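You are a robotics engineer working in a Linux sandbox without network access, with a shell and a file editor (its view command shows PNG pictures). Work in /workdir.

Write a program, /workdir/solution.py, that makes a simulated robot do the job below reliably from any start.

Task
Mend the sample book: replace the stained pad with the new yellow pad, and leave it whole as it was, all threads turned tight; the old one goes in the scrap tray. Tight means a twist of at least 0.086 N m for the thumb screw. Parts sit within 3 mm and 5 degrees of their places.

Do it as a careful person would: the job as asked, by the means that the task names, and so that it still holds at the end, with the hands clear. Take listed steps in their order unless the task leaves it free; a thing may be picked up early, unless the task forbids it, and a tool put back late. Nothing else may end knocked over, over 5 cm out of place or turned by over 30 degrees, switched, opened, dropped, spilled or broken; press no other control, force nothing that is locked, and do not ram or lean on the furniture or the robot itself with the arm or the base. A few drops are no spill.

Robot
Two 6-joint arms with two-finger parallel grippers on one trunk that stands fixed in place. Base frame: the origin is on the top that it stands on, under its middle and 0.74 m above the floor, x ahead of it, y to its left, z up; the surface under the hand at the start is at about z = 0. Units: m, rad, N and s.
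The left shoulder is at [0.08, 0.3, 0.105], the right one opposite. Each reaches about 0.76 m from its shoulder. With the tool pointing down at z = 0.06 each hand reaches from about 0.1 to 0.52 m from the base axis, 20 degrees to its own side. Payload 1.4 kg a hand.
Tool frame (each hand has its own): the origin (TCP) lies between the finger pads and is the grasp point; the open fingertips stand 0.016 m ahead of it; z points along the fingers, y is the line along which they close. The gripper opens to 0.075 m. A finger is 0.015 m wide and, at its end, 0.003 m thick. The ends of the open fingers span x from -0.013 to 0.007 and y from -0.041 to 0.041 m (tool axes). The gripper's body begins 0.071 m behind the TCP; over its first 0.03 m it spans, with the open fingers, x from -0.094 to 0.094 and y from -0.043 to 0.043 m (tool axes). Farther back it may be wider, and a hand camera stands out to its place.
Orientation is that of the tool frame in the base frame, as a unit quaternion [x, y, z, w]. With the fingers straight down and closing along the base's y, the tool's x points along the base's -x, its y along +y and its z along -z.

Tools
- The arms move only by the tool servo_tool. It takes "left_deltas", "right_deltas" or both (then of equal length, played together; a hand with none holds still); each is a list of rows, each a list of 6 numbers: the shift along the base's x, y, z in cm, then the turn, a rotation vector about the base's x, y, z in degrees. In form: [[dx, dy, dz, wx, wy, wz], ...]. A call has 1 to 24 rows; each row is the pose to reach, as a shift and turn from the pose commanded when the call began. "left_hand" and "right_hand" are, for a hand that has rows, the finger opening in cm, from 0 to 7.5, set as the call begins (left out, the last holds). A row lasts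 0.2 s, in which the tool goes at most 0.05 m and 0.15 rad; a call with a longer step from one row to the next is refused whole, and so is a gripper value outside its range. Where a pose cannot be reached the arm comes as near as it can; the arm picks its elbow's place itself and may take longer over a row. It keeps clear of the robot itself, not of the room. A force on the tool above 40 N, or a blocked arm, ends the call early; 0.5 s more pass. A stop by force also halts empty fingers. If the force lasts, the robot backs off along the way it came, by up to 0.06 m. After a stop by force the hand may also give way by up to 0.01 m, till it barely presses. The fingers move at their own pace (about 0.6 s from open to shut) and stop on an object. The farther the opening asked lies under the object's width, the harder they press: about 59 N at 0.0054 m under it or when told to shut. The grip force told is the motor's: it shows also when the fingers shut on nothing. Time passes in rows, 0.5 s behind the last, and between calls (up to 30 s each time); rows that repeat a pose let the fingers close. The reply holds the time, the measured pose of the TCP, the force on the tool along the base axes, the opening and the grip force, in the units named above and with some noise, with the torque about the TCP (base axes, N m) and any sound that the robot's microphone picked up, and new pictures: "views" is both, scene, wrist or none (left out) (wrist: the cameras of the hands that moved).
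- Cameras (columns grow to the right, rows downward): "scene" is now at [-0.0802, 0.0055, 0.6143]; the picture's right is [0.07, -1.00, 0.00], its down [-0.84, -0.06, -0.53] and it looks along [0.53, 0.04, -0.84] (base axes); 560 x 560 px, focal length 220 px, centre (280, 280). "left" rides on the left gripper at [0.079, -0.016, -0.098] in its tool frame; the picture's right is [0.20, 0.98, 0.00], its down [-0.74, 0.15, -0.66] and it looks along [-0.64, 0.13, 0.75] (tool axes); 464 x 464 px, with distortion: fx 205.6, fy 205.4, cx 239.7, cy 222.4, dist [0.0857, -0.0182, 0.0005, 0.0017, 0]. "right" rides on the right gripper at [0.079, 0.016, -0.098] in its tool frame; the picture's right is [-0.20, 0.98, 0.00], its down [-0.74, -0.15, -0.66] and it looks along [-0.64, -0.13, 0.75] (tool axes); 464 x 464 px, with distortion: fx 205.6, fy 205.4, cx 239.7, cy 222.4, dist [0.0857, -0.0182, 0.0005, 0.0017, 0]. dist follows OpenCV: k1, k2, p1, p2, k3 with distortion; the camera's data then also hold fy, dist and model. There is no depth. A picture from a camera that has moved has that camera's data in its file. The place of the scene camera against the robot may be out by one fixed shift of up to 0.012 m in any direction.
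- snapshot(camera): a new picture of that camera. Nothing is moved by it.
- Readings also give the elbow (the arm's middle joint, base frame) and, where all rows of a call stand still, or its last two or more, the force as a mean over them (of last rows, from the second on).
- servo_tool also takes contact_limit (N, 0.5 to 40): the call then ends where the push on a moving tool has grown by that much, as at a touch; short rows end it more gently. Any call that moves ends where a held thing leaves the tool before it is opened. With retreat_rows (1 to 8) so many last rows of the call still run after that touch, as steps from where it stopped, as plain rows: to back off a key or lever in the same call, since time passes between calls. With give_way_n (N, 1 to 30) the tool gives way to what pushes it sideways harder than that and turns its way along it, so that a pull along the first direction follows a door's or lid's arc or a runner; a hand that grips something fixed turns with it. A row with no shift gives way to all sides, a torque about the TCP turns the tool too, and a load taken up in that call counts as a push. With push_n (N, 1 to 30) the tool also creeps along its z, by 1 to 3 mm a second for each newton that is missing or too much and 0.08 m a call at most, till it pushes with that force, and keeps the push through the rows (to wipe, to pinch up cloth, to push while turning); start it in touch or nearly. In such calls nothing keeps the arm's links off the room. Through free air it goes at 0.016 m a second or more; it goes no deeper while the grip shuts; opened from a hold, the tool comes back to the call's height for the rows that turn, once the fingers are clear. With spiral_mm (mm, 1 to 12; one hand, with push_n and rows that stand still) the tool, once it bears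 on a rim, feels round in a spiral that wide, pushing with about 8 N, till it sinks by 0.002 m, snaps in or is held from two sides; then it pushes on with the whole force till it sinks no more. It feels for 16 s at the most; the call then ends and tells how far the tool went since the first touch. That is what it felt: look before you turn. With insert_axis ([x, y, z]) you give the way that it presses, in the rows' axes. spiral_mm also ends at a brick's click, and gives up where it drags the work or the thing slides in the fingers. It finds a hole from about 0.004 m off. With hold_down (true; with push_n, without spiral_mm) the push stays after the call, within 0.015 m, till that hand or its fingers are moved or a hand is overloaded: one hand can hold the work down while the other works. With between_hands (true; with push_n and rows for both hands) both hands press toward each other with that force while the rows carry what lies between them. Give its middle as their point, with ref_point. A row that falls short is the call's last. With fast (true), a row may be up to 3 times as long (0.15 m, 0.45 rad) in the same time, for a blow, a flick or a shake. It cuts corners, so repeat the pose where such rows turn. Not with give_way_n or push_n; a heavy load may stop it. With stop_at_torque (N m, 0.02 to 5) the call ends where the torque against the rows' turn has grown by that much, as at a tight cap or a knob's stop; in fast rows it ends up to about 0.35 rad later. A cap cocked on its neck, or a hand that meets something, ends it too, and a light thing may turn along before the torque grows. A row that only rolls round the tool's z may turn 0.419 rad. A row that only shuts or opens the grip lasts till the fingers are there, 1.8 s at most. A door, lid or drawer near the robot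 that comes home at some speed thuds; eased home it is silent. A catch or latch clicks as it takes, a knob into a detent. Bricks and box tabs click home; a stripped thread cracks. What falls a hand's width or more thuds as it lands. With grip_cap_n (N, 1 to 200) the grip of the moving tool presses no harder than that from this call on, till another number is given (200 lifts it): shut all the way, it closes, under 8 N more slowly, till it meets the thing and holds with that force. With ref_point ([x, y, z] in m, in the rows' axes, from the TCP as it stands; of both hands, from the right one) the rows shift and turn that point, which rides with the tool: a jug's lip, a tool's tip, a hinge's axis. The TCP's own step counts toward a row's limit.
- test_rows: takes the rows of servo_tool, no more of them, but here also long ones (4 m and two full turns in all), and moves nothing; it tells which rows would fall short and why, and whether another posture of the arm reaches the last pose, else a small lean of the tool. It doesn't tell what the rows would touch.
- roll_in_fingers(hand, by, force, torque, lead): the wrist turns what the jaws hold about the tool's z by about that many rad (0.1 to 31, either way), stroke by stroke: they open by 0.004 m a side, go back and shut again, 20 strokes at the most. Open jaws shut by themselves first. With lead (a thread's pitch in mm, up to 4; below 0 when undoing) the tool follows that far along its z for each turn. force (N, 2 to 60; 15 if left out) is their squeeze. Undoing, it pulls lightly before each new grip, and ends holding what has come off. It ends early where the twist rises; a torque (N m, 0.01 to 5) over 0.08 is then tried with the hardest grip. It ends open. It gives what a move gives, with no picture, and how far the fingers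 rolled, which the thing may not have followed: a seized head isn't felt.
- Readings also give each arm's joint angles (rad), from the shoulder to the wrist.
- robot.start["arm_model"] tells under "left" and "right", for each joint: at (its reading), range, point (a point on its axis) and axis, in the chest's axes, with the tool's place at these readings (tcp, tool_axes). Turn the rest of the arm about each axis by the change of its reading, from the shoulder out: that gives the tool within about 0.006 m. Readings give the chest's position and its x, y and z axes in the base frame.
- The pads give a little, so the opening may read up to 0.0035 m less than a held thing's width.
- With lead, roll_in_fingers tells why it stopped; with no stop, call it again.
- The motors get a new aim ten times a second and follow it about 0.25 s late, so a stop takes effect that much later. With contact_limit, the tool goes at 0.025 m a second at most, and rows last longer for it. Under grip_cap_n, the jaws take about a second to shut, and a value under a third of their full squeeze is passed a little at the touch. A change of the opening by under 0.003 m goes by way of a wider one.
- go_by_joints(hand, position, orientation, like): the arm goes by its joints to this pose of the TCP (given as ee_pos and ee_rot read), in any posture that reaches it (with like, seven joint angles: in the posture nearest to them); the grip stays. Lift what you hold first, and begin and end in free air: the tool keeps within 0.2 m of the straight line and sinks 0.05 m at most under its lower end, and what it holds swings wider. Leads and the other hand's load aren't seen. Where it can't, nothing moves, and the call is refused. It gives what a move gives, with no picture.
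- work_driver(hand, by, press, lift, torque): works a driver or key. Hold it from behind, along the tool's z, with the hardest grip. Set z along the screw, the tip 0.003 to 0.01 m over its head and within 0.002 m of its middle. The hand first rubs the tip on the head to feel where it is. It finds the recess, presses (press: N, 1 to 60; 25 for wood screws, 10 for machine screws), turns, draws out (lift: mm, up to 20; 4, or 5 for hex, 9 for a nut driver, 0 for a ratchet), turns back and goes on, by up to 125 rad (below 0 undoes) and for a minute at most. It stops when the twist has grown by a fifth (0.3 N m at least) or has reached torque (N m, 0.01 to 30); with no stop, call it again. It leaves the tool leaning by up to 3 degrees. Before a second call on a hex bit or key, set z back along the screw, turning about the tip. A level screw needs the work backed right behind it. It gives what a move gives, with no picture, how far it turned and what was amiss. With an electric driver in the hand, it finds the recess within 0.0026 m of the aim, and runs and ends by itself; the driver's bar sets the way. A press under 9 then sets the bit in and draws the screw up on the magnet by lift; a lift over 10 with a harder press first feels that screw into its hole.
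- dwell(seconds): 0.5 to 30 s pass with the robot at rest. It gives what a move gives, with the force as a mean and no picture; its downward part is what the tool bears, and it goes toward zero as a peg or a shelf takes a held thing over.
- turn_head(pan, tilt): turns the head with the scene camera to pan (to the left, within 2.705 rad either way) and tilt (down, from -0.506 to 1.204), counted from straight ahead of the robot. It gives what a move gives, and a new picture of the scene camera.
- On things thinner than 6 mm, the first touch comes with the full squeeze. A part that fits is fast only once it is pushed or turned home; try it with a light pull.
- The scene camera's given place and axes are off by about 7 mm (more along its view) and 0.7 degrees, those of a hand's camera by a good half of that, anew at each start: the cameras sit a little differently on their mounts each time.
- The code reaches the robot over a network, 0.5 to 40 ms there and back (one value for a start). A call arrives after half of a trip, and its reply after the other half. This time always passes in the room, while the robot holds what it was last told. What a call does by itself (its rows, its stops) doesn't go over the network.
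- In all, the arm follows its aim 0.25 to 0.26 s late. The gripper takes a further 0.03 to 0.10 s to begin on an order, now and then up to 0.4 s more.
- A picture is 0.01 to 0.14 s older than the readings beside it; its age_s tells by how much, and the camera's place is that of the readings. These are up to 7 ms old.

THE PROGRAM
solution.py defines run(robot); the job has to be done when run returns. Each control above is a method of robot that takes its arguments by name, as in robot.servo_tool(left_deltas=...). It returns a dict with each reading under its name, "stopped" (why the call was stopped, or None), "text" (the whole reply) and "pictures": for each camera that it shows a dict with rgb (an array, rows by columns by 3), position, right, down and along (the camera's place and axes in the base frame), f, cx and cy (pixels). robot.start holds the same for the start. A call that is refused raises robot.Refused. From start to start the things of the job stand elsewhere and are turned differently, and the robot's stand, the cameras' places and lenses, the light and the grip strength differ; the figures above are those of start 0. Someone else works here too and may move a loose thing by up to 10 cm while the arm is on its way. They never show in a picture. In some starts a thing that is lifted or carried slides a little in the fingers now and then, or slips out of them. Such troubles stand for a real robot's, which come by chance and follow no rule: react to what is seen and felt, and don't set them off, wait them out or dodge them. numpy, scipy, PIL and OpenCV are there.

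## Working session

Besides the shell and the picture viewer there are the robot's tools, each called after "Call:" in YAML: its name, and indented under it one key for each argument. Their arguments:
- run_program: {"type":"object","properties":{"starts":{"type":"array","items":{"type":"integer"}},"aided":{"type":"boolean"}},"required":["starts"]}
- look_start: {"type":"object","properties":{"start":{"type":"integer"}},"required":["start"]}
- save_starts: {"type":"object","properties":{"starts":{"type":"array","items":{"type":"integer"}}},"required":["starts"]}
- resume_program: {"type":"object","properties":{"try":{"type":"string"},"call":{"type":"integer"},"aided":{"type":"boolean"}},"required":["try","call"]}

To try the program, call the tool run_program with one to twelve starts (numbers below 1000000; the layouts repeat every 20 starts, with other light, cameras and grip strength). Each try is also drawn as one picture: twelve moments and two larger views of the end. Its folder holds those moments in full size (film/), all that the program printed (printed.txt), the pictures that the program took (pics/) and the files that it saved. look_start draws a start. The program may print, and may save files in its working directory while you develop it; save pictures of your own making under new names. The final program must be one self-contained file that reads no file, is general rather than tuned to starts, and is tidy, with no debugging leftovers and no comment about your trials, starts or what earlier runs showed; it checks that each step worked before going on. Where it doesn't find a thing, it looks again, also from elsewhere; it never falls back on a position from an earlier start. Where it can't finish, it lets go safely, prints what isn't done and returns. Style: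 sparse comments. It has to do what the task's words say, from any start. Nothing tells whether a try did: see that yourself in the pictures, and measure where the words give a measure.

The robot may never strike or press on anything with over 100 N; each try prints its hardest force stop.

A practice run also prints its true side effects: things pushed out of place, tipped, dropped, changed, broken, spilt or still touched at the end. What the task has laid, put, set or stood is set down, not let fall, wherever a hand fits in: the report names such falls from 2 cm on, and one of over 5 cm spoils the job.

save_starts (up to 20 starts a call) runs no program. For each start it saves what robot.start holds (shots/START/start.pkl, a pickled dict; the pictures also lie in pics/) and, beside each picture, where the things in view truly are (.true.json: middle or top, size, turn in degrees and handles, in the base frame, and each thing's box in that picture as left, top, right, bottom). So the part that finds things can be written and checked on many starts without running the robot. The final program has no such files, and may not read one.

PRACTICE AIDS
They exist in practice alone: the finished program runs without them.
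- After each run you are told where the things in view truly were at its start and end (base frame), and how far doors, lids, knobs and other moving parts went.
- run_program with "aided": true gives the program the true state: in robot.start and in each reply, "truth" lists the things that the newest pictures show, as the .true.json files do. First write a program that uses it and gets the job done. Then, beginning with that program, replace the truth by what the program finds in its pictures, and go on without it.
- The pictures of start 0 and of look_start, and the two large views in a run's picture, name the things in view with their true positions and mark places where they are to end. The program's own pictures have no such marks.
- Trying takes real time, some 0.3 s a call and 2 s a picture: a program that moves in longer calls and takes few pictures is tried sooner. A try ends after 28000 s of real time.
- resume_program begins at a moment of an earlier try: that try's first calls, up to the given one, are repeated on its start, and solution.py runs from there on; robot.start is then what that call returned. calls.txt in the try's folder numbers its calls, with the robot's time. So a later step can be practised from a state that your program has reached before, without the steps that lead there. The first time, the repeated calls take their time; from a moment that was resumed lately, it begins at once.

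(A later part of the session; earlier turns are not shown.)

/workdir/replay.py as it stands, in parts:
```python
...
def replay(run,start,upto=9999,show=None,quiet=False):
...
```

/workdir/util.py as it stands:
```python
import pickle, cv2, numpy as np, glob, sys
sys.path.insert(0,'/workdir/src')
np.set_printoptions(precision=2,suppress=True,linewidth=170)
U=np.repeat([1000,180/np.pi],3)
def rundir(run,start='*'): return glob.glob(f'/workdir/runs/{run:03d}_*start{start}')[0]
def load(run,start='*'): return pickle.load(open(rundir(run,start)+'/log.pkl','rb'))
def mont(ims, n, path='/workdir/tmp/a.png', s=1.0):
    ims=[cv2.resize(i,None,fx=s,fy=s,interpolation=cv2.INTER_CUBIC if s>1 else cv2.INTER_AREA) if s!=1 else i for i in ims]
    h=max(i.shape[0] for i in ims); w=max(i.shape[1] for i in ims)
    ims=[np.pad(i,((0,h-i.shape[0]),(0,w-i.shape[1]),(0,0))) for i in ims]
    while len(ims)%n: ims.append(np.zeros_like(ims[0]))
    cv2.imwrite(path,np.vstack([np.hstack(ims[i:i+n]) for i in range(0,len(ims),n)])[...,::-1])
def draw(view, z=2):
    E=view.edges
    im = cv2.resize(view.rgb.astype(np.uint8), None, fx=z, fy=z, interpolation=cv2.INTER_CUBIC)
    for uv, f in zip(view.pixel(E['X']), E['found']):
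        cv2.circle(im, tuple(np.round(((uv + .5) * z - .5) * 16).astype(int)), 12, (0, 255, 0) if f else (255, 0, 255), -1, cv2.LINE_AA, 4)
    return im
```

```bash
cd /workdir && python3 -c "
from util import *
O=pickle.load(open('tmp/outs.pkl','rb'))
for k,out in O.items():
  for o in out[8:]:
    if np.abs(o['jump'][:3]).max()>1.5 or (k[1]==1 and 360<o['n']<400): print(k[1],o['n'],o['arm'][0],(o['tool'][:3,3]*1000).round(0),'j',o['jump'].round(1),'sd',o['sd'].round(1),np.round(o['merits']),o.get('err',np.zeros(0)).round(1))
"; python3 -c "
from replay import *
o,v=replay(16,1,400,[195,309,363,376,389,204,199,207]); print(list(v))
mont([i[:700,60:870] for i in list(v.values())[-4:]],2)"
```

```text
1 98 l [106.  23.  62.] j [-1.5 -1.   1.   0.1  0.3 -0.1] sd [0.4 0.3 0.3 0.1 0.1 0.1] [82. 83.] [-0.2 -0.2  1.6]
1 129 l [ 16. -57.  84.] j [ 0.5 -1.1 -3.  -0.2 -0.  -0.2] sd [0.4 0.2 0.2 0.1 0.1 0.1] [112. 113.] []
1 209 l [110. -26.  69.] j [-1.5 -0.   3.5 -0.1  0.1 -0.2] sd [0.5 0.4 0.4 0.1 0.1 0.1] [57. 64.] [-0.8 -0.4  1.6]
1 325 l [ 32. 224.  72.] j [ 3.   0.9  5.1 -0.3 -1.   0.3] sd [0.5 0.4 0.4 0.1 0.1 0.1] [43. 58.] [-0.  -0.5 -1. ]
1 341 r [-2. -7. 72.] j [ 0.5 -1.  -2.5 -0.3 -0.1  0. ] sd [0.4 0.4 0.3 0.1 0.1 0.1] [45. 44.] []
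1 350 r [ -56. -228.   75.] j [-0.   1.5  2.8  0.5 -0.5 -0. ] sd [0.6 0.5 0.5 0.1 0.1 0.1] [38. 71.] [-0.6  0.4  0.1]
1 363 l [-61. 226.  65.] j [-1.  -1.   2.3 -0.1  0.3 -0.2] sd [0.4 0.5 0.4 0.2 0.1 0.1] [84. 83.] []
1 365 l [-60. 227.  43.] j [0.  0.  0.5 0.  0.1 0. ] sd [0.3 0.3 0.3 0.1 0.1 0.1] [75. 75.] []
1 369 l [-60. 228.  39.] j [ 0.4  0.6 -0.3  0.1  0.1  0.1] sd [0.2 0.3 0.3 0.1 0.1 0.1] [70. 70.] []
1 371 l [-60. 228.  39.] j [-0. -0. -0. -0. -0. -0.] sd [0.2 0.3 0.2 0.1 0.1 0.1] [60. 60.] []
1 373 l [-62. 229.  69.] j [-0.1 -0.1  0.8 -0.1 -0.1  0.1] sd [0.3 0.4 0.4 0.1 0.1 0.1] [59. 59.] [-0.7 -0.2  0.3]
1 376 l [-1.  7. 69.] j [-2.   0.3 -4.4  0.6  0.5 -0. ] sd [0.5 0.5 0.5 0.1 0.1 0.1] [55. 56.] [-1.4  0.7  3. ]
1 389 l [ 0.  4. 68.] j [ 0.  -0.  -0.2  0.  -0.   0. ] sd [0.6 0.5 0.5 0.2 0.2 0.1] [55. 55.] [-0.9  0.2  3.3]
1 392 l [ 0.  5. 68.] j [ 0.1  0.3 -0.3  0.1 -0.   0. ] sd [0.6 0.5 0.6 0.2 0.2 0.1] [53. 53.] [-0.9  0.5  3. ]
1 396 l [ 0.  4. 67.] j [ 0.1 -0.2 -0.3 -0.  -0.  -0.1] sd [0.6 0.5 0.6 0.2 0.2 0.1] [52. 53.] [-0.8 -0.2  3. ]
1 398 l [ 0.  4. 67.] j [ 0.1 -0.1 -0.2  0.  -0.1 -0. ] sd [0.5 0.4 0.5 0.2 0.1 0.1] [53. 53.] [-0.8 -0.1  2.9]
7 96 l [110.  27.  62.] j [ 0.4 -0.5  1.6 -0.1 -0.1  0.1] sd [0.4 0.4 0.4 0.1 0.1 0.1] [68. 68.] [0.2 0.1 1.1]
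7 136 l [ 16. -56.  87.] j [ 0.8  0.7 -1.9  0.3 -0.1 -0.2] sd [0.5 0.2 0.2 0.1 0.1 0.1] [104. 104.] []
7 246 l [110. -26.  63.] j [ 0.4 -0.4  2.  -0.1 -0.2 -0.2] sd [0.4 0.4 0.3 0.1 0.1 0.1] [56. 56.] [-0.2  0.3  1.1]
7 277 l [ 28. 228.  69.] j [ 0.8  0.   1.5  0.  -0.3 -0.1] sd [0.5 0.4 0.3 0.1 0.1 0.1] [54. 53.] [-0.5 -1.9 -0.5]
7 292 r [  4. -12.  75.] j [ 1.9 -1.5 -2.6 -0.1 -0.3  0.1] sd [0.4 0.2 0.3 0.1 0.1 0.1] [53. 79.] []
7 350 l [ 2.  6. 72.] j [ 0.1  0.1 -2.3  0.3  0.3 -0.3] sd [0.6 0.5 0.3 0.1 0.1 0.1] [59. 58.] [ 0.4 -0.   0.7]
7 378 l [ 0.  3. 68.] j [-1.8 -0.3 -0.9  0.2  0.2 -0.3] sd [0.5 0.4 0.3 0.1 0.1 0.1] [52. 52.] [ 0.4  0.  -0.3]
7 451 l [12. 52. 75.] j [-1.2 -1.8  0.7 -0.   0.1  0.1] sd [0.4 0.4 0.3 0.1 0.1 0.1] [82. 82.] []
[309, 363, 376, 389]
```

View /workdir/tmp/a.png

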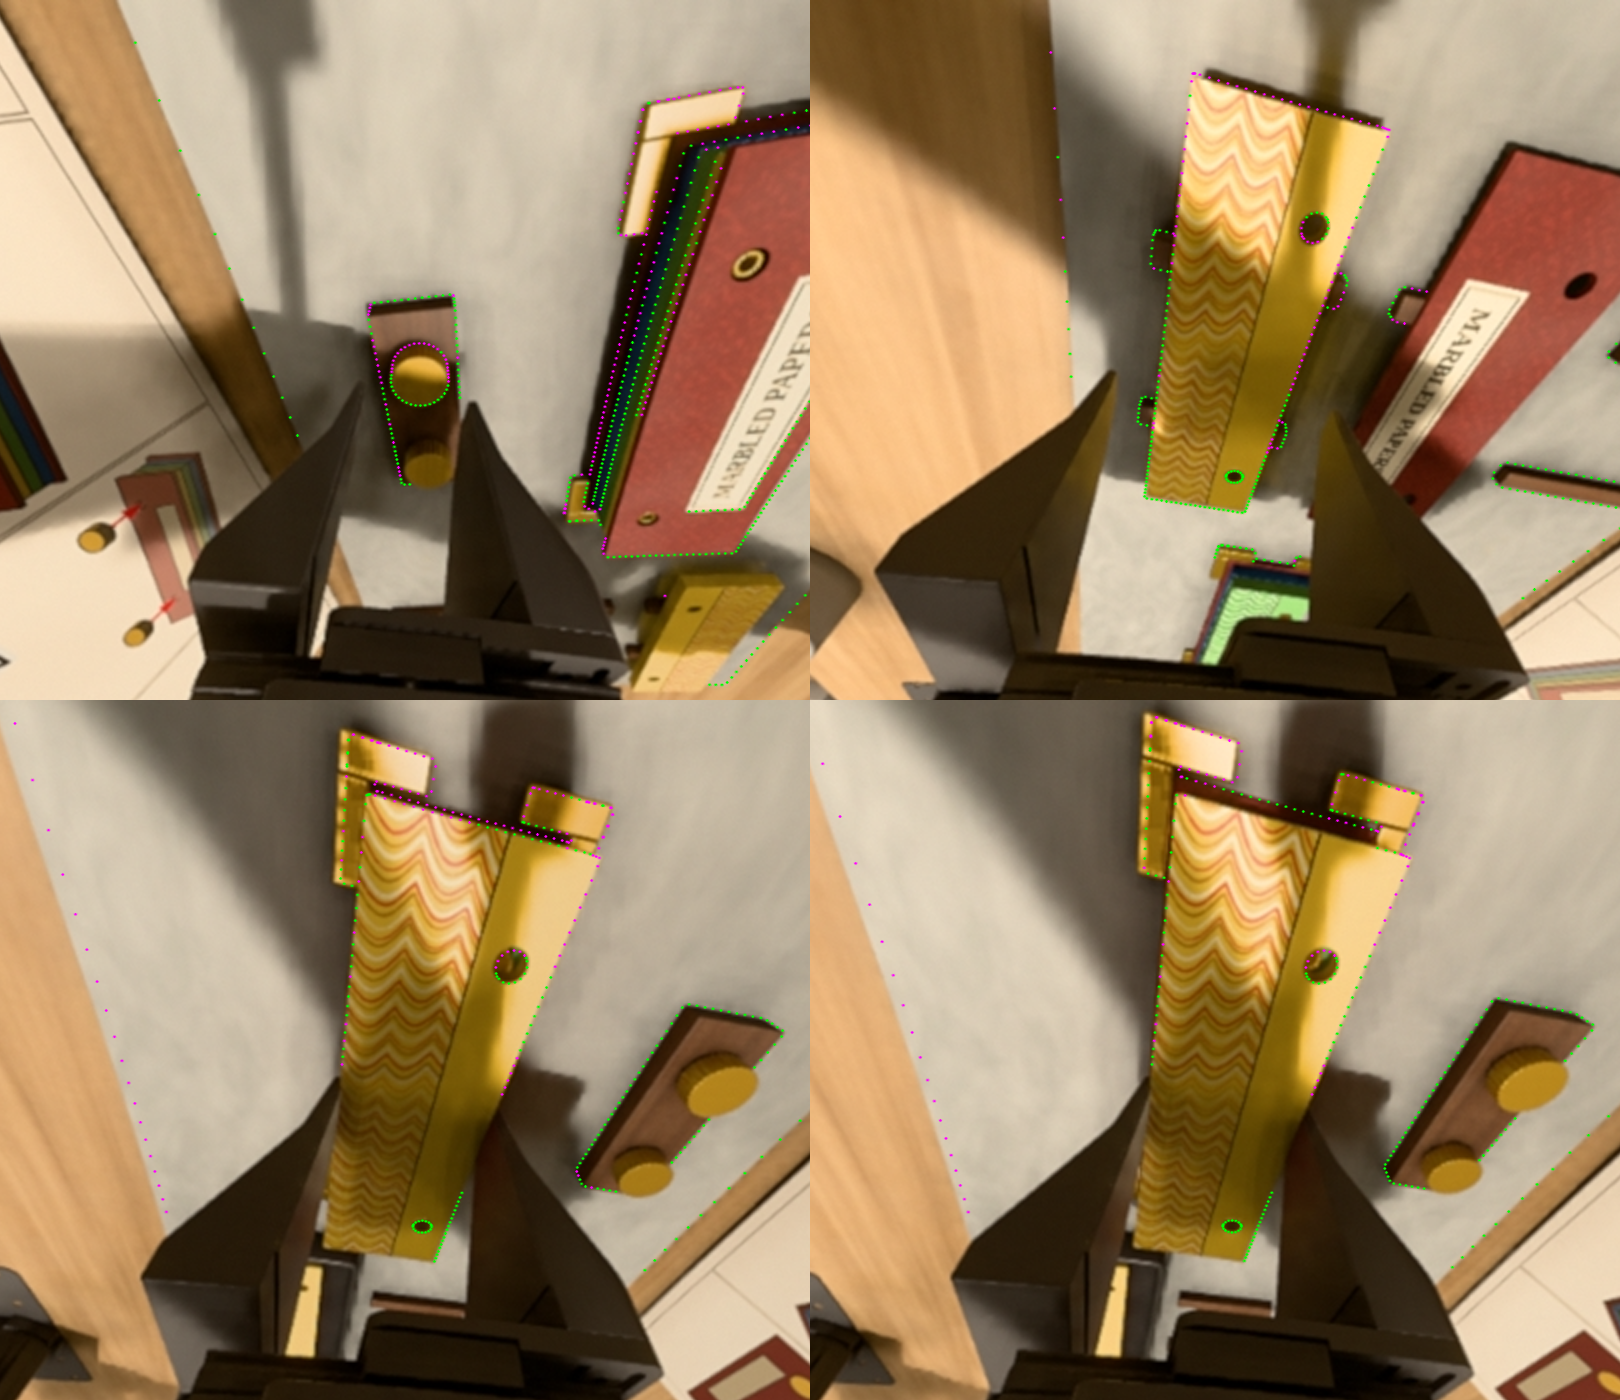

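```bash
cd /workdir && ls && wc -l src/*.py flow.py dev.py util.py off.py replay.py && cat src/a_geometry.py src/b_model.py
```

```text
__pycache__
dev.py
flow.py
off.py
old
pics
replay.py
runs
shots
solution.py
src
start0
tmp
util.py
   78 src/a_geometry.py
  129 src/b_model.py
  297 src/c_vision.py
  224 src/d_arm.py
   94 src/e_world.py
  301 src/f_job.py
   27 flow.py
   72 dev.py
   18 util.py
   27 off.py
   55 replay.py
 1322 total
"""Mends the sample book: screws out, cover off, stained pad to scrap, new pad on, cover on, screws tight.

All poses are 4x4 matrices in the frame of the work board: origin under the middle of the book, x toward the screws'
side, z up from the table. The hand cameras are fitted to a model of the board, which corrects the arms' readings.
"""
import cv2
import numpy as np
from scipy.linalg import block_diag
from scipy.spatial import ConvexHull
from scipy.spatial.transform import Rotation

MM = 1e-3
DEG = np.pi / 180
UP = np.array([0., 0., 1.])


# ---------------------------------------------------------------- geometry

def rot(v):
    return cv2.Rodrigues(np.asarray(v, float))[0]


def frame(R=np.eye(3), p=(0, 0, 0)):
    T = np.eye(4)
    T[:3, :3], T[:3, 3] = R, p
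    return T


def at(x, y, z, yaw=0.):
    """An upright pose, from millimetres and radians."""
    return frame(rot(UP * yaw), np.array([x, y, z]) * MM)


def inv(T):
    return frame(T[:3, :3].T, -T[:3, :3].T @ T[:3, 3])


def carry(T, X):
    return X @ T[:3, :3].T + T[:3, 3]


def gap(A, B):
    """The shift and turn that take B to A."""
    return np.r_[A[:3, 3] - B[:3, 3], Rotation.from_matrix(A[:3, :3] @ B[:3, :3].T).as_rotvec()]


def moved(T, d):
    return frame(rot(d[3:]) @ T[:3, :3], T[:3, 3] + d[:3])


def raised(T, dz):
    return frame(T[:3, :3], T[:3, 3] + UP * dz)


def heading(T):
    return np.arctan2(T[1, 0], T[0, 0])


def tilt(T):
    return np.arccos(np.clip(T[2, 2], -1, 1))


def pointing(yaw, lean=0.):
    """Fingers down, the camera looking toward yaw, the fingers leaning that way by lean."""
    return rot(UP * yaw) @ np.diag([-1., 1., -1.]) @ rot([0, -lean, 0])


def lever(arm):
    """Carries a shift and turn about one point over to a point that lies arm from it."""
    A = np.eye(6)
    A[:3, 3:] = np.cross(np.eye(3), arm).T
    return A


def spread(shift, turn, axes=np.eye(3)):
    """Covariance of a pose from its deviations (mm, degrees) along the given axes."""
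    R = np.kron(np.eye(2), axes)
    return R @ np.diag(np.r_[np.ones(3) * shift * MM, np.ones(3) * turn * DEG] ** 2 + 1e-11) @ R.T
from a_geometry import *
# ---------------------------------------------------------------- models of the things

COLOURS = dict(board=(170, 170, 168), table=(200, 155, 105), wood=(130, 88, 62), brass=(190, 150, 50),
               red=(150, 55, 50), label=(235, 230, 210), yellow=(225, 185, 85), green=(55, 110, 50),
               blue=(45, 80, 125), tray=(50, 50, 52), bore=(45, 28, 18), punch=(105, 82, 30),
               hand=(45, 45, 45), air=(110, 110, 110))
STUFF = {name: i for i, name in enumerate(COLOURS)}


def shade(rgb):
    """Two colour ratios and a little brightness, so that shadows count for little."""
    g = np.log(np.asarray(rgb, np.float32) + 6)
    return np.stack([g[..., 0] - g[..., 1], g[..., 1] - g[..., 2], 0.25 * g.mean(-1)], -1)


SHADES = shade(list(COLOURS.values()))


class Solid:
    """A convex piece, from its corners in mm; trust weighs its edges in a fit."""

    def __init__(self, corners, stuff, trust=1.):
        v = np.array(corners, float) * MM
        hull = ConvexHull(v)
        self.planes, face = np.unique(hull.equations.round(7), axis=0, return_inverse=True)
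        self.stuff, self.trust, self.corners = STUFF[stuff], trust, v
        edges = [(v[np.delete(tri, k)], (face[i], face[j]))
                 for i, (tri, near) in enumerate(zip(hull.simplices, hull.neighbors))
                 for k, j in enumerate(near) if i < j and face[i] != face[j]]
        self.ends, self.sides = map(np.array, zip(*edges))
        self.mid = (v.min(0) + v.max(0)) / 2
        self.radius = np.linalg.norm(v - self.mid, axis=1).max()

    def hit(self, eye, rays):
        depth, face = np.full(len(rays), np.inf), np.zeros(len(rays), int)
        c = self.mid - eye
        near = np.flatnonzero(c @ c - (rays @ c) ** 2 < self.radius ** 2)
        rate = rays[near] @ self.planes[:, :3].T
        rate[np.abs(rate) < 1e-12] = 1e-12
        t = -(self.planes[:, :3] @ eye + self.planes[:, 3]) / rate
        enter = np.where(rate < 0, t, -np.inf)
        first = enter.max(1)
        ok = (first > 0) & (first <= np.where(rate > 0, t, np.inf).min(1))
        depth[near[ok]], face[near] = first[ok], enter.argmax(1)
        return depth, face


def box(x, y, dx, dy, z0, z1, stuff, trust=1.):
    return Solid([(x + a * dx / 2, y + b * dy / 2, z) for a in (-1, 1) for b in (-1, 1) for z in (z0, z1)],
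                 stuff, trust)


def disc(x, y, width, z0, z1, stuff, trust=1., sides=16):
    turns = np.arange(sides) * 2 * np.pi / sides
    return Solid([(x + width / 2 * np.cos(a), y + width / 2 * np.sin(a), z) for a in turns for z in (z0, z1)],
                 stuff, trust)


class Body:
    """Solids that move together. cov is how far its pose may be off; seen is the share of its edges last found."""

    def __init__(self, name, solids, pose=np.eye(4), width=0., height=0., slip=(1.5, 0.3, 1, 0.5, 2, 0.5)):
        self.name, self.solids, self.pose, self.cov, self.slip = name, solids, pose, None, slip
        self.width, self.height = width * MM, height * MM
        self.holder, self.seat, self.seen, self.shown = None, None, 0., 0


POSTS = [(15, 55), (15, -55)]
PARKING = [(110, 24), (110, -24)]
RESTS = [(-60, 225), (30, 225), (120, 225), (40, -225), (130, -225)]
BOARD_TOP, REST_TOP, BLOCK_TOP, GREEN_TOP, PAD_TOP, POST_TOP, COVER_TOP, TRAY_FLOOR = 12, 20, 24, 34, 43, 46, 47, 16
SHANK, HEAD_TOP = 8, 13


def make_board():
    solids = [box(0, 0, 1600, 2000, -20, 0, 'table', 0), box(25, 0, 300, 680, 0, BOARD_TOP, 'board'),
              box(110, 0, 32, 90, BOARD_TOP, BLOCK_TOP, 'wood')]
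    solids += [box(x, y + side, 68, 10, BOARD_TOP, 19.8, 'wood') for x, y in RESTS for side in (-35, 35)]
    solids += [disc(x, y, 6.2, 23, 24.02, 'bore') for x, y in PARKING]
    for a in (-1, 1):
        for b in (-1, 1):
            solids += [box(a * 33.9, b * 75.3, 7.4, 32.6, BOARD_TOP, 16.7, 'brass', 0.25),
                       box(a * 25.8, b * 87.9, 23.6, 7.4, BOARD_TOP, 16.7, 'brass', 0.25)]
    return Body('work board', solids)


def make_book():
    solids = [box(0, 0, 58, 166, BOARD_TOP, 16, 'red', 0.1), box(0, 0, 52, 160, 16, 25, 'blue', 0.1),
              box(0, 0, 52, 160, 25, GREEN_TOP, 'green')]
    return Body('book', solids + [disc(x, y, 6, GREEN_TOP, POST_TOP, 'brass', 0.5) for x, y in POSTS])


def make_pad(name, pose):
    solids = [box(0, 0, 52, 160, 0, 9, 'yellow')] + [disc(x, y, 8.2, 8.9, 9.02, 'punch') for x, y in POSTS]
    return Body(name, solids, pose, width=52, height=9)


def make_cover(pose):
    solids = [box(0, 0, 58, 166, 0, 4, 'red'), box(-10, 0, 22.4, 100.6, 3, 4.05, 'label', 1.5)]
    return Body('cover', solids, pose, width=58, height=4)


def make_screw(name, pose):
    solids = [disc(0, 0, 21.7, 3.3, HEAD_TOP, 'brass', sides=36), disc(0, 0, 10, 0, 3.3, 'brass', 0),
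              disc(0, 0, 4, -SHANK, 0, 'brass', 0)]
    return Body(name, solids, pose, width=22, height=HEAD_TOP, slip=(0.4, 0.05, 0.1, 0, 0.3, 0))


def make_tray(pose):
    solids = [box(0, 0, 95, 195, 0, 22, 'tray', 0.1), box(0, 0, 85, 205, 0, 22, 'tray', 0.1)]
    return Body('scrap tray', solids, pose, width=95, height=22)


def make_hand(tool, opening, slack):
    """What the gripper hides from view, grown by slack (mm)."""
    tip = [(5, 17, 2.6), (-8, 17, 2.6), (6.6, -13, 6.5), (-31, -13, 6.5)]
    root = tip[2:] + [(8, -42, 17.2), (-50, -42, 17.2), (9, -72, 31), (-75, -72, 31)]
    solids = [Solid([(x + np.sign(x) * slack, side * (opening / MM / 2 + y), z + slack)
                     for x, z, thick in part for y in (-slack, thick + slack)], 'hand', 0)
              for part in (tip, root) for side in (-1, 1)]
    solids += [box(-38, 0, 104, 96, -260, -58, 'hand', 0)]
    return Body('hand', solids, tool)


# Edges of a finger as its camera sees them (tool axes, mm, y from the gripping face) and the points taken on each.
FINGER_EDGES = [((7.86, 17.09, -42), (6.52, 6.41, -12.91), 12), ((6.52, 6.41, -12.91), (4.8, 2.49, 16.86), 12),
                ((4.8, 0, 16.86), (-7.92, 0, 16.86), 4), ((-7.92, 0, 16.86), (-26.56, 0, -8), 8),
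                ((-26.56, 0, -8), (-46.74, 0, -38), 8)]
```

```bash
cd /workdir && cat src/c_vision.py
```

```text
from b_model import *
# ---------------------------------------------------------------- seeing

# how far an edge is sought, and the misfit that counts as usual (px), stage by stage
WIDE = ((8, 3), (5, 1.5), (3, 0.8), (2, 0.5), (1.5, 0.35))
NEAR = ((3, 0.8), (2, 0.5), (1.5, 0.35))


class View:
    def __init__(self, picture):
        self.rgb = picture['rgb'].astype(np.float32)
        self.shade = shade(cv2.GaussianBlur(self.rgb, (0, 0), 0.8))
        self.size = np.array(self.rgb.shape[1::-1])
        self.f = np.array([picture['f'], picture.get('fy', picture['f'])])
        self.centre = np.array([picture['cx'], picture['cy']]) - 0.5
        self.dist = np.array(picture.get('dist', np.zeros(5)), float)
        axes = np.array([picture['right'], picture['down'], picture['along']]).T
        self.pose = self.told = frame(Rotation.from_matrix(axes).as_matrix(), picture['position'])

    def bend(self, p):
        k1, k2, p1, p2, k3 = self.dist
        x, y = p[..., 0], p[..., 1]
        r = np.minimum(x * x + y * y, 3.5)
        g = 1 + r * (k1 + r * (k2 + r * k3))
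        return np.stack([x * g + 2 * p1 * x * y + p2 * (r + 2 * x * x),
                         y * g + p1 * (r + 2 * y * y) + 2 * p2 * x * y], -1)

    def pixel(self, X):
        Y = (X - self.pose[:3, 3]) @ self.pose[:3, :3]
        return self.bend(Y[..., :2] / np.maximum(Y[..., 2:], 1e-3)) * self.f + self.centre

    def ray(self, uv):
        want = (uv - self.centre) / self.f
        p = want.copy()
        for _ in range(8):
            p += 0.9 * (want - self.bend(p))
        d = np.concatenate([p, np.ones_like(p[..., :1])], -1) @ self.pose[:3, :3].T
        return d / np.linalg.norm(d, axis=-1, keepdims=True)

    def inside(self, uv, rim=4):
        return ((uv > rim) & (uv < self.size - 1 - rim)).all(-1)

    def normals(self, X, along):
        t = self.pixel(X + 1e-4 * along) - self.pixel(X)
        return t[:, ::-1] * [-1, 1] / (np.linalg.norm(t, axis=1)[:, None] + 1e-12)


def sample(image, uv):
    n = uv.size // 2
    grid = np.zeros((n // 1000 + 1, 1000, 2), np.float32)
    grid.reshape(-1, 2)[:n] = uv.reshape(-1, 2)
    out = cv2.remap(image, grid, None, cv2.INTER_LINEAR, borderMode=cv2.BORDER_REPLICATE)
    return out.reshape(-1, 3)[:n].reshape(*uv.shape[:-1], 3)


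def pick(edges, which):
    return {key: value[which] for key, value in edges.items()}


def cast(view, bodies, uv):
    """Depth, stuff and surface normal of the model at these pixels."""
    rays = view.ray(uv.reshape(-1, 2))
    depth, stuff, facing = np.full(len(rays), np.inf), np.full(len(rays), -1), np.zeros((len(rays), 3))
    for body in bodies:
        R = body.pose[:3, :3]
        eye, local = carry(inv(body.pose), view.pose[:3, 3]), rays @ R
        for solid in body.solids:
            t, face = solid.hit(eye, local)
            m = t < depth
            depth[m], stuff[m], facing[m] = t[m], solid.stuff, solid.planes[face[m], :3] @ R.T
    shape = uv.shape[:-1]
    return depth.reshape(shape), stuff.reshape(shape), facing.reshape(*shape, 3)


def outline(view, bodies, wanted, step=3.):
    """Points on the visible outlines of the wanted bodies, with the stuff expected on either side."""
    parts = []
    for k, body in enumerate(wanted):
        eye = carry(inv(body.pose), view.pose[:3, 3])
        for solid in body.solids:
            front = (solid.planes[:, :3] @ eye + solid.planes[:, 3] > 0)[solid.sides]
            ends = solid.ends[(front.sum(1) == 1) & (solid.trust > 0)]
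            run = ends[:, 1] - ends[:, 0]
            span = np.linalg.norm(run, axis=1)
            n = np.clip(np.round(span * view.f[0] / max(np.linalg.norm(solid.mid - eye), 0.1) / step), 1, 60)
            n = n.astype(int)
            e = np.repeat(np.arange(len(n)), n)
            t = (np.arange(len(e)) - (np.cumsum(n) - n)[e] + 0.5) / n[e]
            parts.append((carry(body.pose, ends[e, 0] + t[:, None] * run[e]),
                          (run[e] / span[e, None]) @ body.pose[:3, :3].T,
                          np.full(len(e), k), np.full(len(e), solid.trust), np.full(len(e), solid.stuff),
                          40 * len(parts) + (e if len(solid.planes) < 10 else 4 * e // len(n))))
    E = dict(zip(('X', 'along', 'body', 'trust', 'own', 'edge'), map(np.concatenate, zip(*parts))))
    E['uv'], E['n'] = view.pixel(E['X']), view.normals(E['X'], E['along'])
    E = pick(E, view.inside(E['uv'], 6) & ((E['X'] - view.pose[:3, 3]) @ view.pose[:3, 2] > 0.02))
    across = np.array([-2.5, -0.3, 0.3, 2.5])[:, None]
    depth, stuff, facing = cast(view, bodies, E['uv'][:, None] + across * E['n'][:, None])
    E['sides'] = stuff[:, 1:3]
    E['clean'] = ((facing[:, [0, 3]] * facing[:, [1, 2]]).sum(-1) > 0.7).all(1)
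    ok = (stuff[:, 0] == stuff[:, 1]) & (stuff[:, 2] == stuff[:, 3]) & (stuff[:, 1] != stuff[:, 2])
    nearer = np.linalg.norm(E['X'] - view.pose[:3, 3], axis=1)[:, None] - depth[:, 1:3]
    ok &= (nearer < np.where(E['sides'] == E['own'][:, None], 12, 3) * MM).all(1)
    ok &= (E['sides'] == E['own'][:, None]).any(1) & ((stuff >= 0) & (stuff != STUFF['hand'])).all(1)
    return pick(E, ok)


def seek(view, E, reach):
    """How far along its normal each edge point is found in the picture (px), and how clearly."""
    tangent = E['n'][:, None, ::-1] * [1, -1]
    want = SHADES[E['sides'][:, 1]] - SHADES[E['sides'][:, 0]]
    want /= (want ** 2).sum(1)[:, None]

    def profile(offsets):
        uv = E['uv'][:, None] + offsets[..., None] * E['n'][:, None]
        return sum(sample(view.rgb, uv + k * tangent) for k in (-1, 0, 1)) / 3

    s = np.arange(-reach - 1.5, reach + 1.51, 0.5)
    level = (shade(profile(s[None])) * want[:, None]).sum(-1)
    rise = (level[:, 6:] - level[:, :-6]).clip(0, 1)
    best = (rise * np.exp(-0.5 * (s[3:-3] / (reach + 1)) ** 2)).argmax(1)
    offset, rise = s[3:-3][best], rise[np.arange(len(best)), best]
    if reach > 3:
        return offset, rise * (rise > 0.3)
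    for _ in range(3):
        rgb = profile(offset[:, None] + np.arange(-2.5, 2.51, 0.5))
        light = rgb ** 2.2
        a, b = light[:, :2].mean(1)[:, None], light[:, -2:].mean(1)[:, None]
        mix = ((light - a) * (b - a)).sum(-1) / (((b - a) ** 2).sum(-1) + 1e-6)
        step = (0.5 - mix[:, 1:-1]).sum(1) * 0.5
        offset = offset + step.clip(-1, 1)
    a, b = rgb[:, :2].mean(1), rgb[:, -2:].mean(1)
    good = (((shade(b) - shade(a)) * want).sum(1) > 0.3) & (np.abs(step) < 0.3)
    good &= (np.abs(mix - 0.5).max(1) < 1) & (np.abs(offset) < reach + 0.5)
    return offset, good * (np.linalg.norm(b - a, axis=1) / 50).clip(0, 1) * np.where(E['clean'], 1, 0.4)


def slopes(view, E, pivot):
    """Change of each edge point along its normal for a small shift, and turn about pivot, of what it lies on."""
    G = np.stack([((view.pixel(E['X'] + 1e-5 * a) - E['uv']) * E['n']).sum(1) / 1e-5 for a in np.eye(3)], 1)
    return np.hstack([G, np.cross(E['X'] - pivot, G)])


def solve(J, r, weight, info, pull, scale):
    """Robust least squares with a prior; gives the step, its covariance and what is left."""
    d = np.zeros(J.shape[1])
    for k in np.geomspace(4, 1, 8):
        Jw = J.T * (weight / (1 + ((r - J @ d) / (scale * k)) ** 2) ** 2 / (2 * scale) ** 2)
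        H = Jw @ J + info
        d = np.linalg.solve(H, Jw @ r + info @ pull)
    return d, np.linalg.inv(H), r - J @ d


def agreement(view, E, uv, normals):
    """How well the colours beside the edge points would suit the model if the points lay at uv."""
    want = SHADES[E['sides'][:, 1]] - SHADES[E['sides'][:, 0]]
    got = sample(view.shade, uv + 2 * normals) - sample(view.shade, uv - 2 * normals)
    return ((1 - ((got - want) ** 2).sum(-1) / (want ** 2).sum(1)).clip(0, 1) * view.inside(uv)).mean(-1)


def thin(E, most):
    return pick(E, slice(None, None, len(E['X']) // most + 1))


def swing_camera(view, bodies, wanted, turn):
    """Tries turns of the camera up to this angle and keeps the one that suits the picture best."""
    E = thin(outline(view, bodies, wanted, 6), 300)
    if len(E['X']) < 10:
        return
    eye, R = view.pose[:3, 3], view.pose[:3, :3]
    steps = np.arange(-turn, turn + 1e-6, 0.015)
    turns = [rot(R @ [a, b, c]) for a in steps for b in steps for c in np.arange(-0.6 * turn, 0.61 * turn, 0.03)]
    score = agreement(view, E, view.pixel((E['X'] - eye) @ np.array(turns) + eye), E['n'])
    view.pose = frame(turns[score.argmax()] @ R, eye)


def fit(view, cov, bodies, wanted, riding=(), swing=0., stages=WIDE):
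    """Fits the camera, and those wanted bodies that have a covariance, to the picture.

    riding are the bodies that move with the camera. Returns how well the result suits the picture."""
    loose = [b for b in wanted if b.cov is not None]
    start, priors = view.pose, [b.pose for b in loose]
    links = np.eye(6 + 6 * len(loose))
    for i, b in enumerate(loose):
        if b.holder in loose:
            k = loose.index(b.holder)
            links[6 * i + 6:6 * i + 12, 6 * k + 6:6 * k + 12] = lever(b.pose[:3, 3] - b.holder.pose[:3, 3])
    info = np.linalg.inv(links @ block_diag(cov, *[b.cov for b in loose]) @ links.T)

    def ride(before):
        step = view.pose @ inv(before)
        for b in riding:
            b.pose = step @ b.pose
        priors[:] = [step @ p if b in riding else p for b, p in zip(loose, priors)]

    if swing:
        swing_camera(view, bodies, [b for b in wanted if b not in riding], swing)
        ride(start)
    for reach, scale in stages:
        E = outline(view, bodies, wanted, 5 if reach > 2 else 3)
        r, weight = seek(view, E, reach)
        alike = np.bincount(E['edge'], weight, 1)[E['edge']]
        J = np.zeros((len(r), len(info)))
        J[:, :6] = -slopes(view, E, view.pose[:3, 3]) * ~np.array([b in riding for b in wanted])[E['body'], None]
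        for i, b in enumerate(loose):
            m = E['body'] == wanted.index(b)
            J[m, 6 * i + 6:6 * i + 12] = slopes(view, pick(E, m), b.pose[:3, 3])
        pull = np.concatenate([gap(start, view.pose)] + [gap(p, b.pose) for p, b in zip(priors, loose)])
        d, post, left = solve(J, r, 2 * weight * E['trust'] / (1 + alike / 4), info, pull, scale)
        for i, b in enumerate(loose):
            b.pose = moved(b.pose, d[6 * i + 6:6 * i + 12])
        before, view.pose = view.pose, moved(view.pose, d[:6])
        ride(before)
    E['found'] = (weight > 0) & (np.abs(left) < 1)
    E['left'] = left
    for k, b in enumerate(wanted):
        m = E['body'] == k
        b.shown, b.seen = m.sum(), E['found'][m].sum() / max(m.sum(), 1)
    view.edges, view.cov = E, post[:6, :6]
    merit = (weight > 0) * E['trust'] / (1 + (left / 0.6) ** 2) / (1 + np.bincount(E['edge'], minlength=1)[E['edge']] / 8)
    return merit.sum() - 0.25 * (pull - d) @ info @ (pull - d)


def best_fit(view, cov, bodies, wanted, riding, swing):
    """Fits from near and from wide, and keeps what explains the picture better."""
    def state():
        return [dict(vars(x)) for x in (view, *bodies)]

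    def restore(saved):
        for x, values in zip((view, *bodies), saved):
            vars(x).update(values)

    start, results = state(), []
    for turn, stages in ((0, NEAR), (swing, WIDE)):
        restore(start)
        results.append((fit(view, cov, bodies, wanted, riding, turn, stages), state()))
    restore(max(results, key=lambda r: r[0])[1])
    view.merits = [r[0] for r in results]


def finger_edges(view, opening):
    X, along = [], []
    for side in (-1, 1):
        for a, b, n in FINGER_EDGES:
            a, b = ((np.array(p) * MM + [0, opening / 2, 0]) * [1, side, 1] for p in (a, b))
            X.append(a + (np.arange(n)[:, None] + 1) / (n + 1) * (b - a))
            along.append(np.tile(side * (b - a) / np.linalg.norm(b - a), (n, 1)))
    X, along = np.vstack(X), np.vstack(along)
    return dict(X=X, uv=view.pixel(X), n=view.normals(X, along), clean=np.ones(len(X), bool),
                sides=np.tile([STUFF['hand'], STUFF['air']], (len(X), 1)))


def find_mount(shots, told):
    """The hand camera's true pose in the tool frame, from pictures of the empty fingers and their openings."""
    poses = [view.pose for view, _ in shots]
    shifts = np.mgrid[-18:19, -18:19].reshape(2, -1).T
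    score = 0
    for view, opening in shots:
        view.pose = told
        E = finger_edges(view, opening)
        uv = E['uv'] + shifts[:, None]
        rise = sample(view.shade, uv + 1.5 * E['n']) - sample(view.shade, uv - 1.5 * E['n'])
        score = score + rise[..., 2].clip(-0.1, 0.12).mean(1)
    mount = told @ frame(p=np.r_[-shifts[score.argmax()] * 0.125 / view.f, 0])
    info = np.zeros((7, 7))
    info[:6, :6], info[6, 6] = np.linalg.inv(spread(3.5, 0.3)), 0.15 ** -2
    for reach, scale in ((5, 2), (4, 1.5), (3, 1), (2, 0.5), (2, 0.3), (1.5, 0.25)):
        parts = []
        for view, opening in shots:
            view.pose = mount
            E = finger_edges(view, opening)
            parts.append((np.c_[-slopes(view, E, mount[:3, 3]), np.ones(len(E['X']))], *seek(view, E, reach)))
        J, r, weight = map(np.concatenate, zip(*parts))
        d, _, left = solve(J, r, weight, info, np.r_[gap(told, mount), 0], scale)
        mount = moved(mount, d[:6])
    for (view, _), pose in zip(shots, poses):
        view.pose = pose
    return mount, np.mean((weight > 0) & (np.abs(left) < 0.6))


def sweep(view, backdrop, bodies, poses, shifts):
    """Tries the bodies at each pose with each shift; gives (score, pose) of the best shift for each pose."""
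    keep, found = [b.pose for b in bodies], []
    for pose in poses:
        for b, p in zip(bodies, keep):
            b.pose = pose @ inv(keep[0]) @ p
        E = thin(outline(view, backdrop + bodies, bodies, 3), 150)
        if len(E['X']) > 5:
            score = agreement(view, E, view.pixel(E['X'] + shifts[:, None]), E['n'])
            found.append((score.max(), frame(p=shifts[score.argmax()]) @ pose))
    for b, p in zip(bodies, keep):
        b.pose = p
    return sorted(found, key=lambda f: -f[0])


def grid(dx, dy, step):
    x, y = np.meshgrid(np.arange(-dx, dx + 1e-6, step), np.arange(-dy, dy + 1e-6, step))
    return np.c_[x.ravel(), y.ravel(), np.zeros(x.size)] * MM
```

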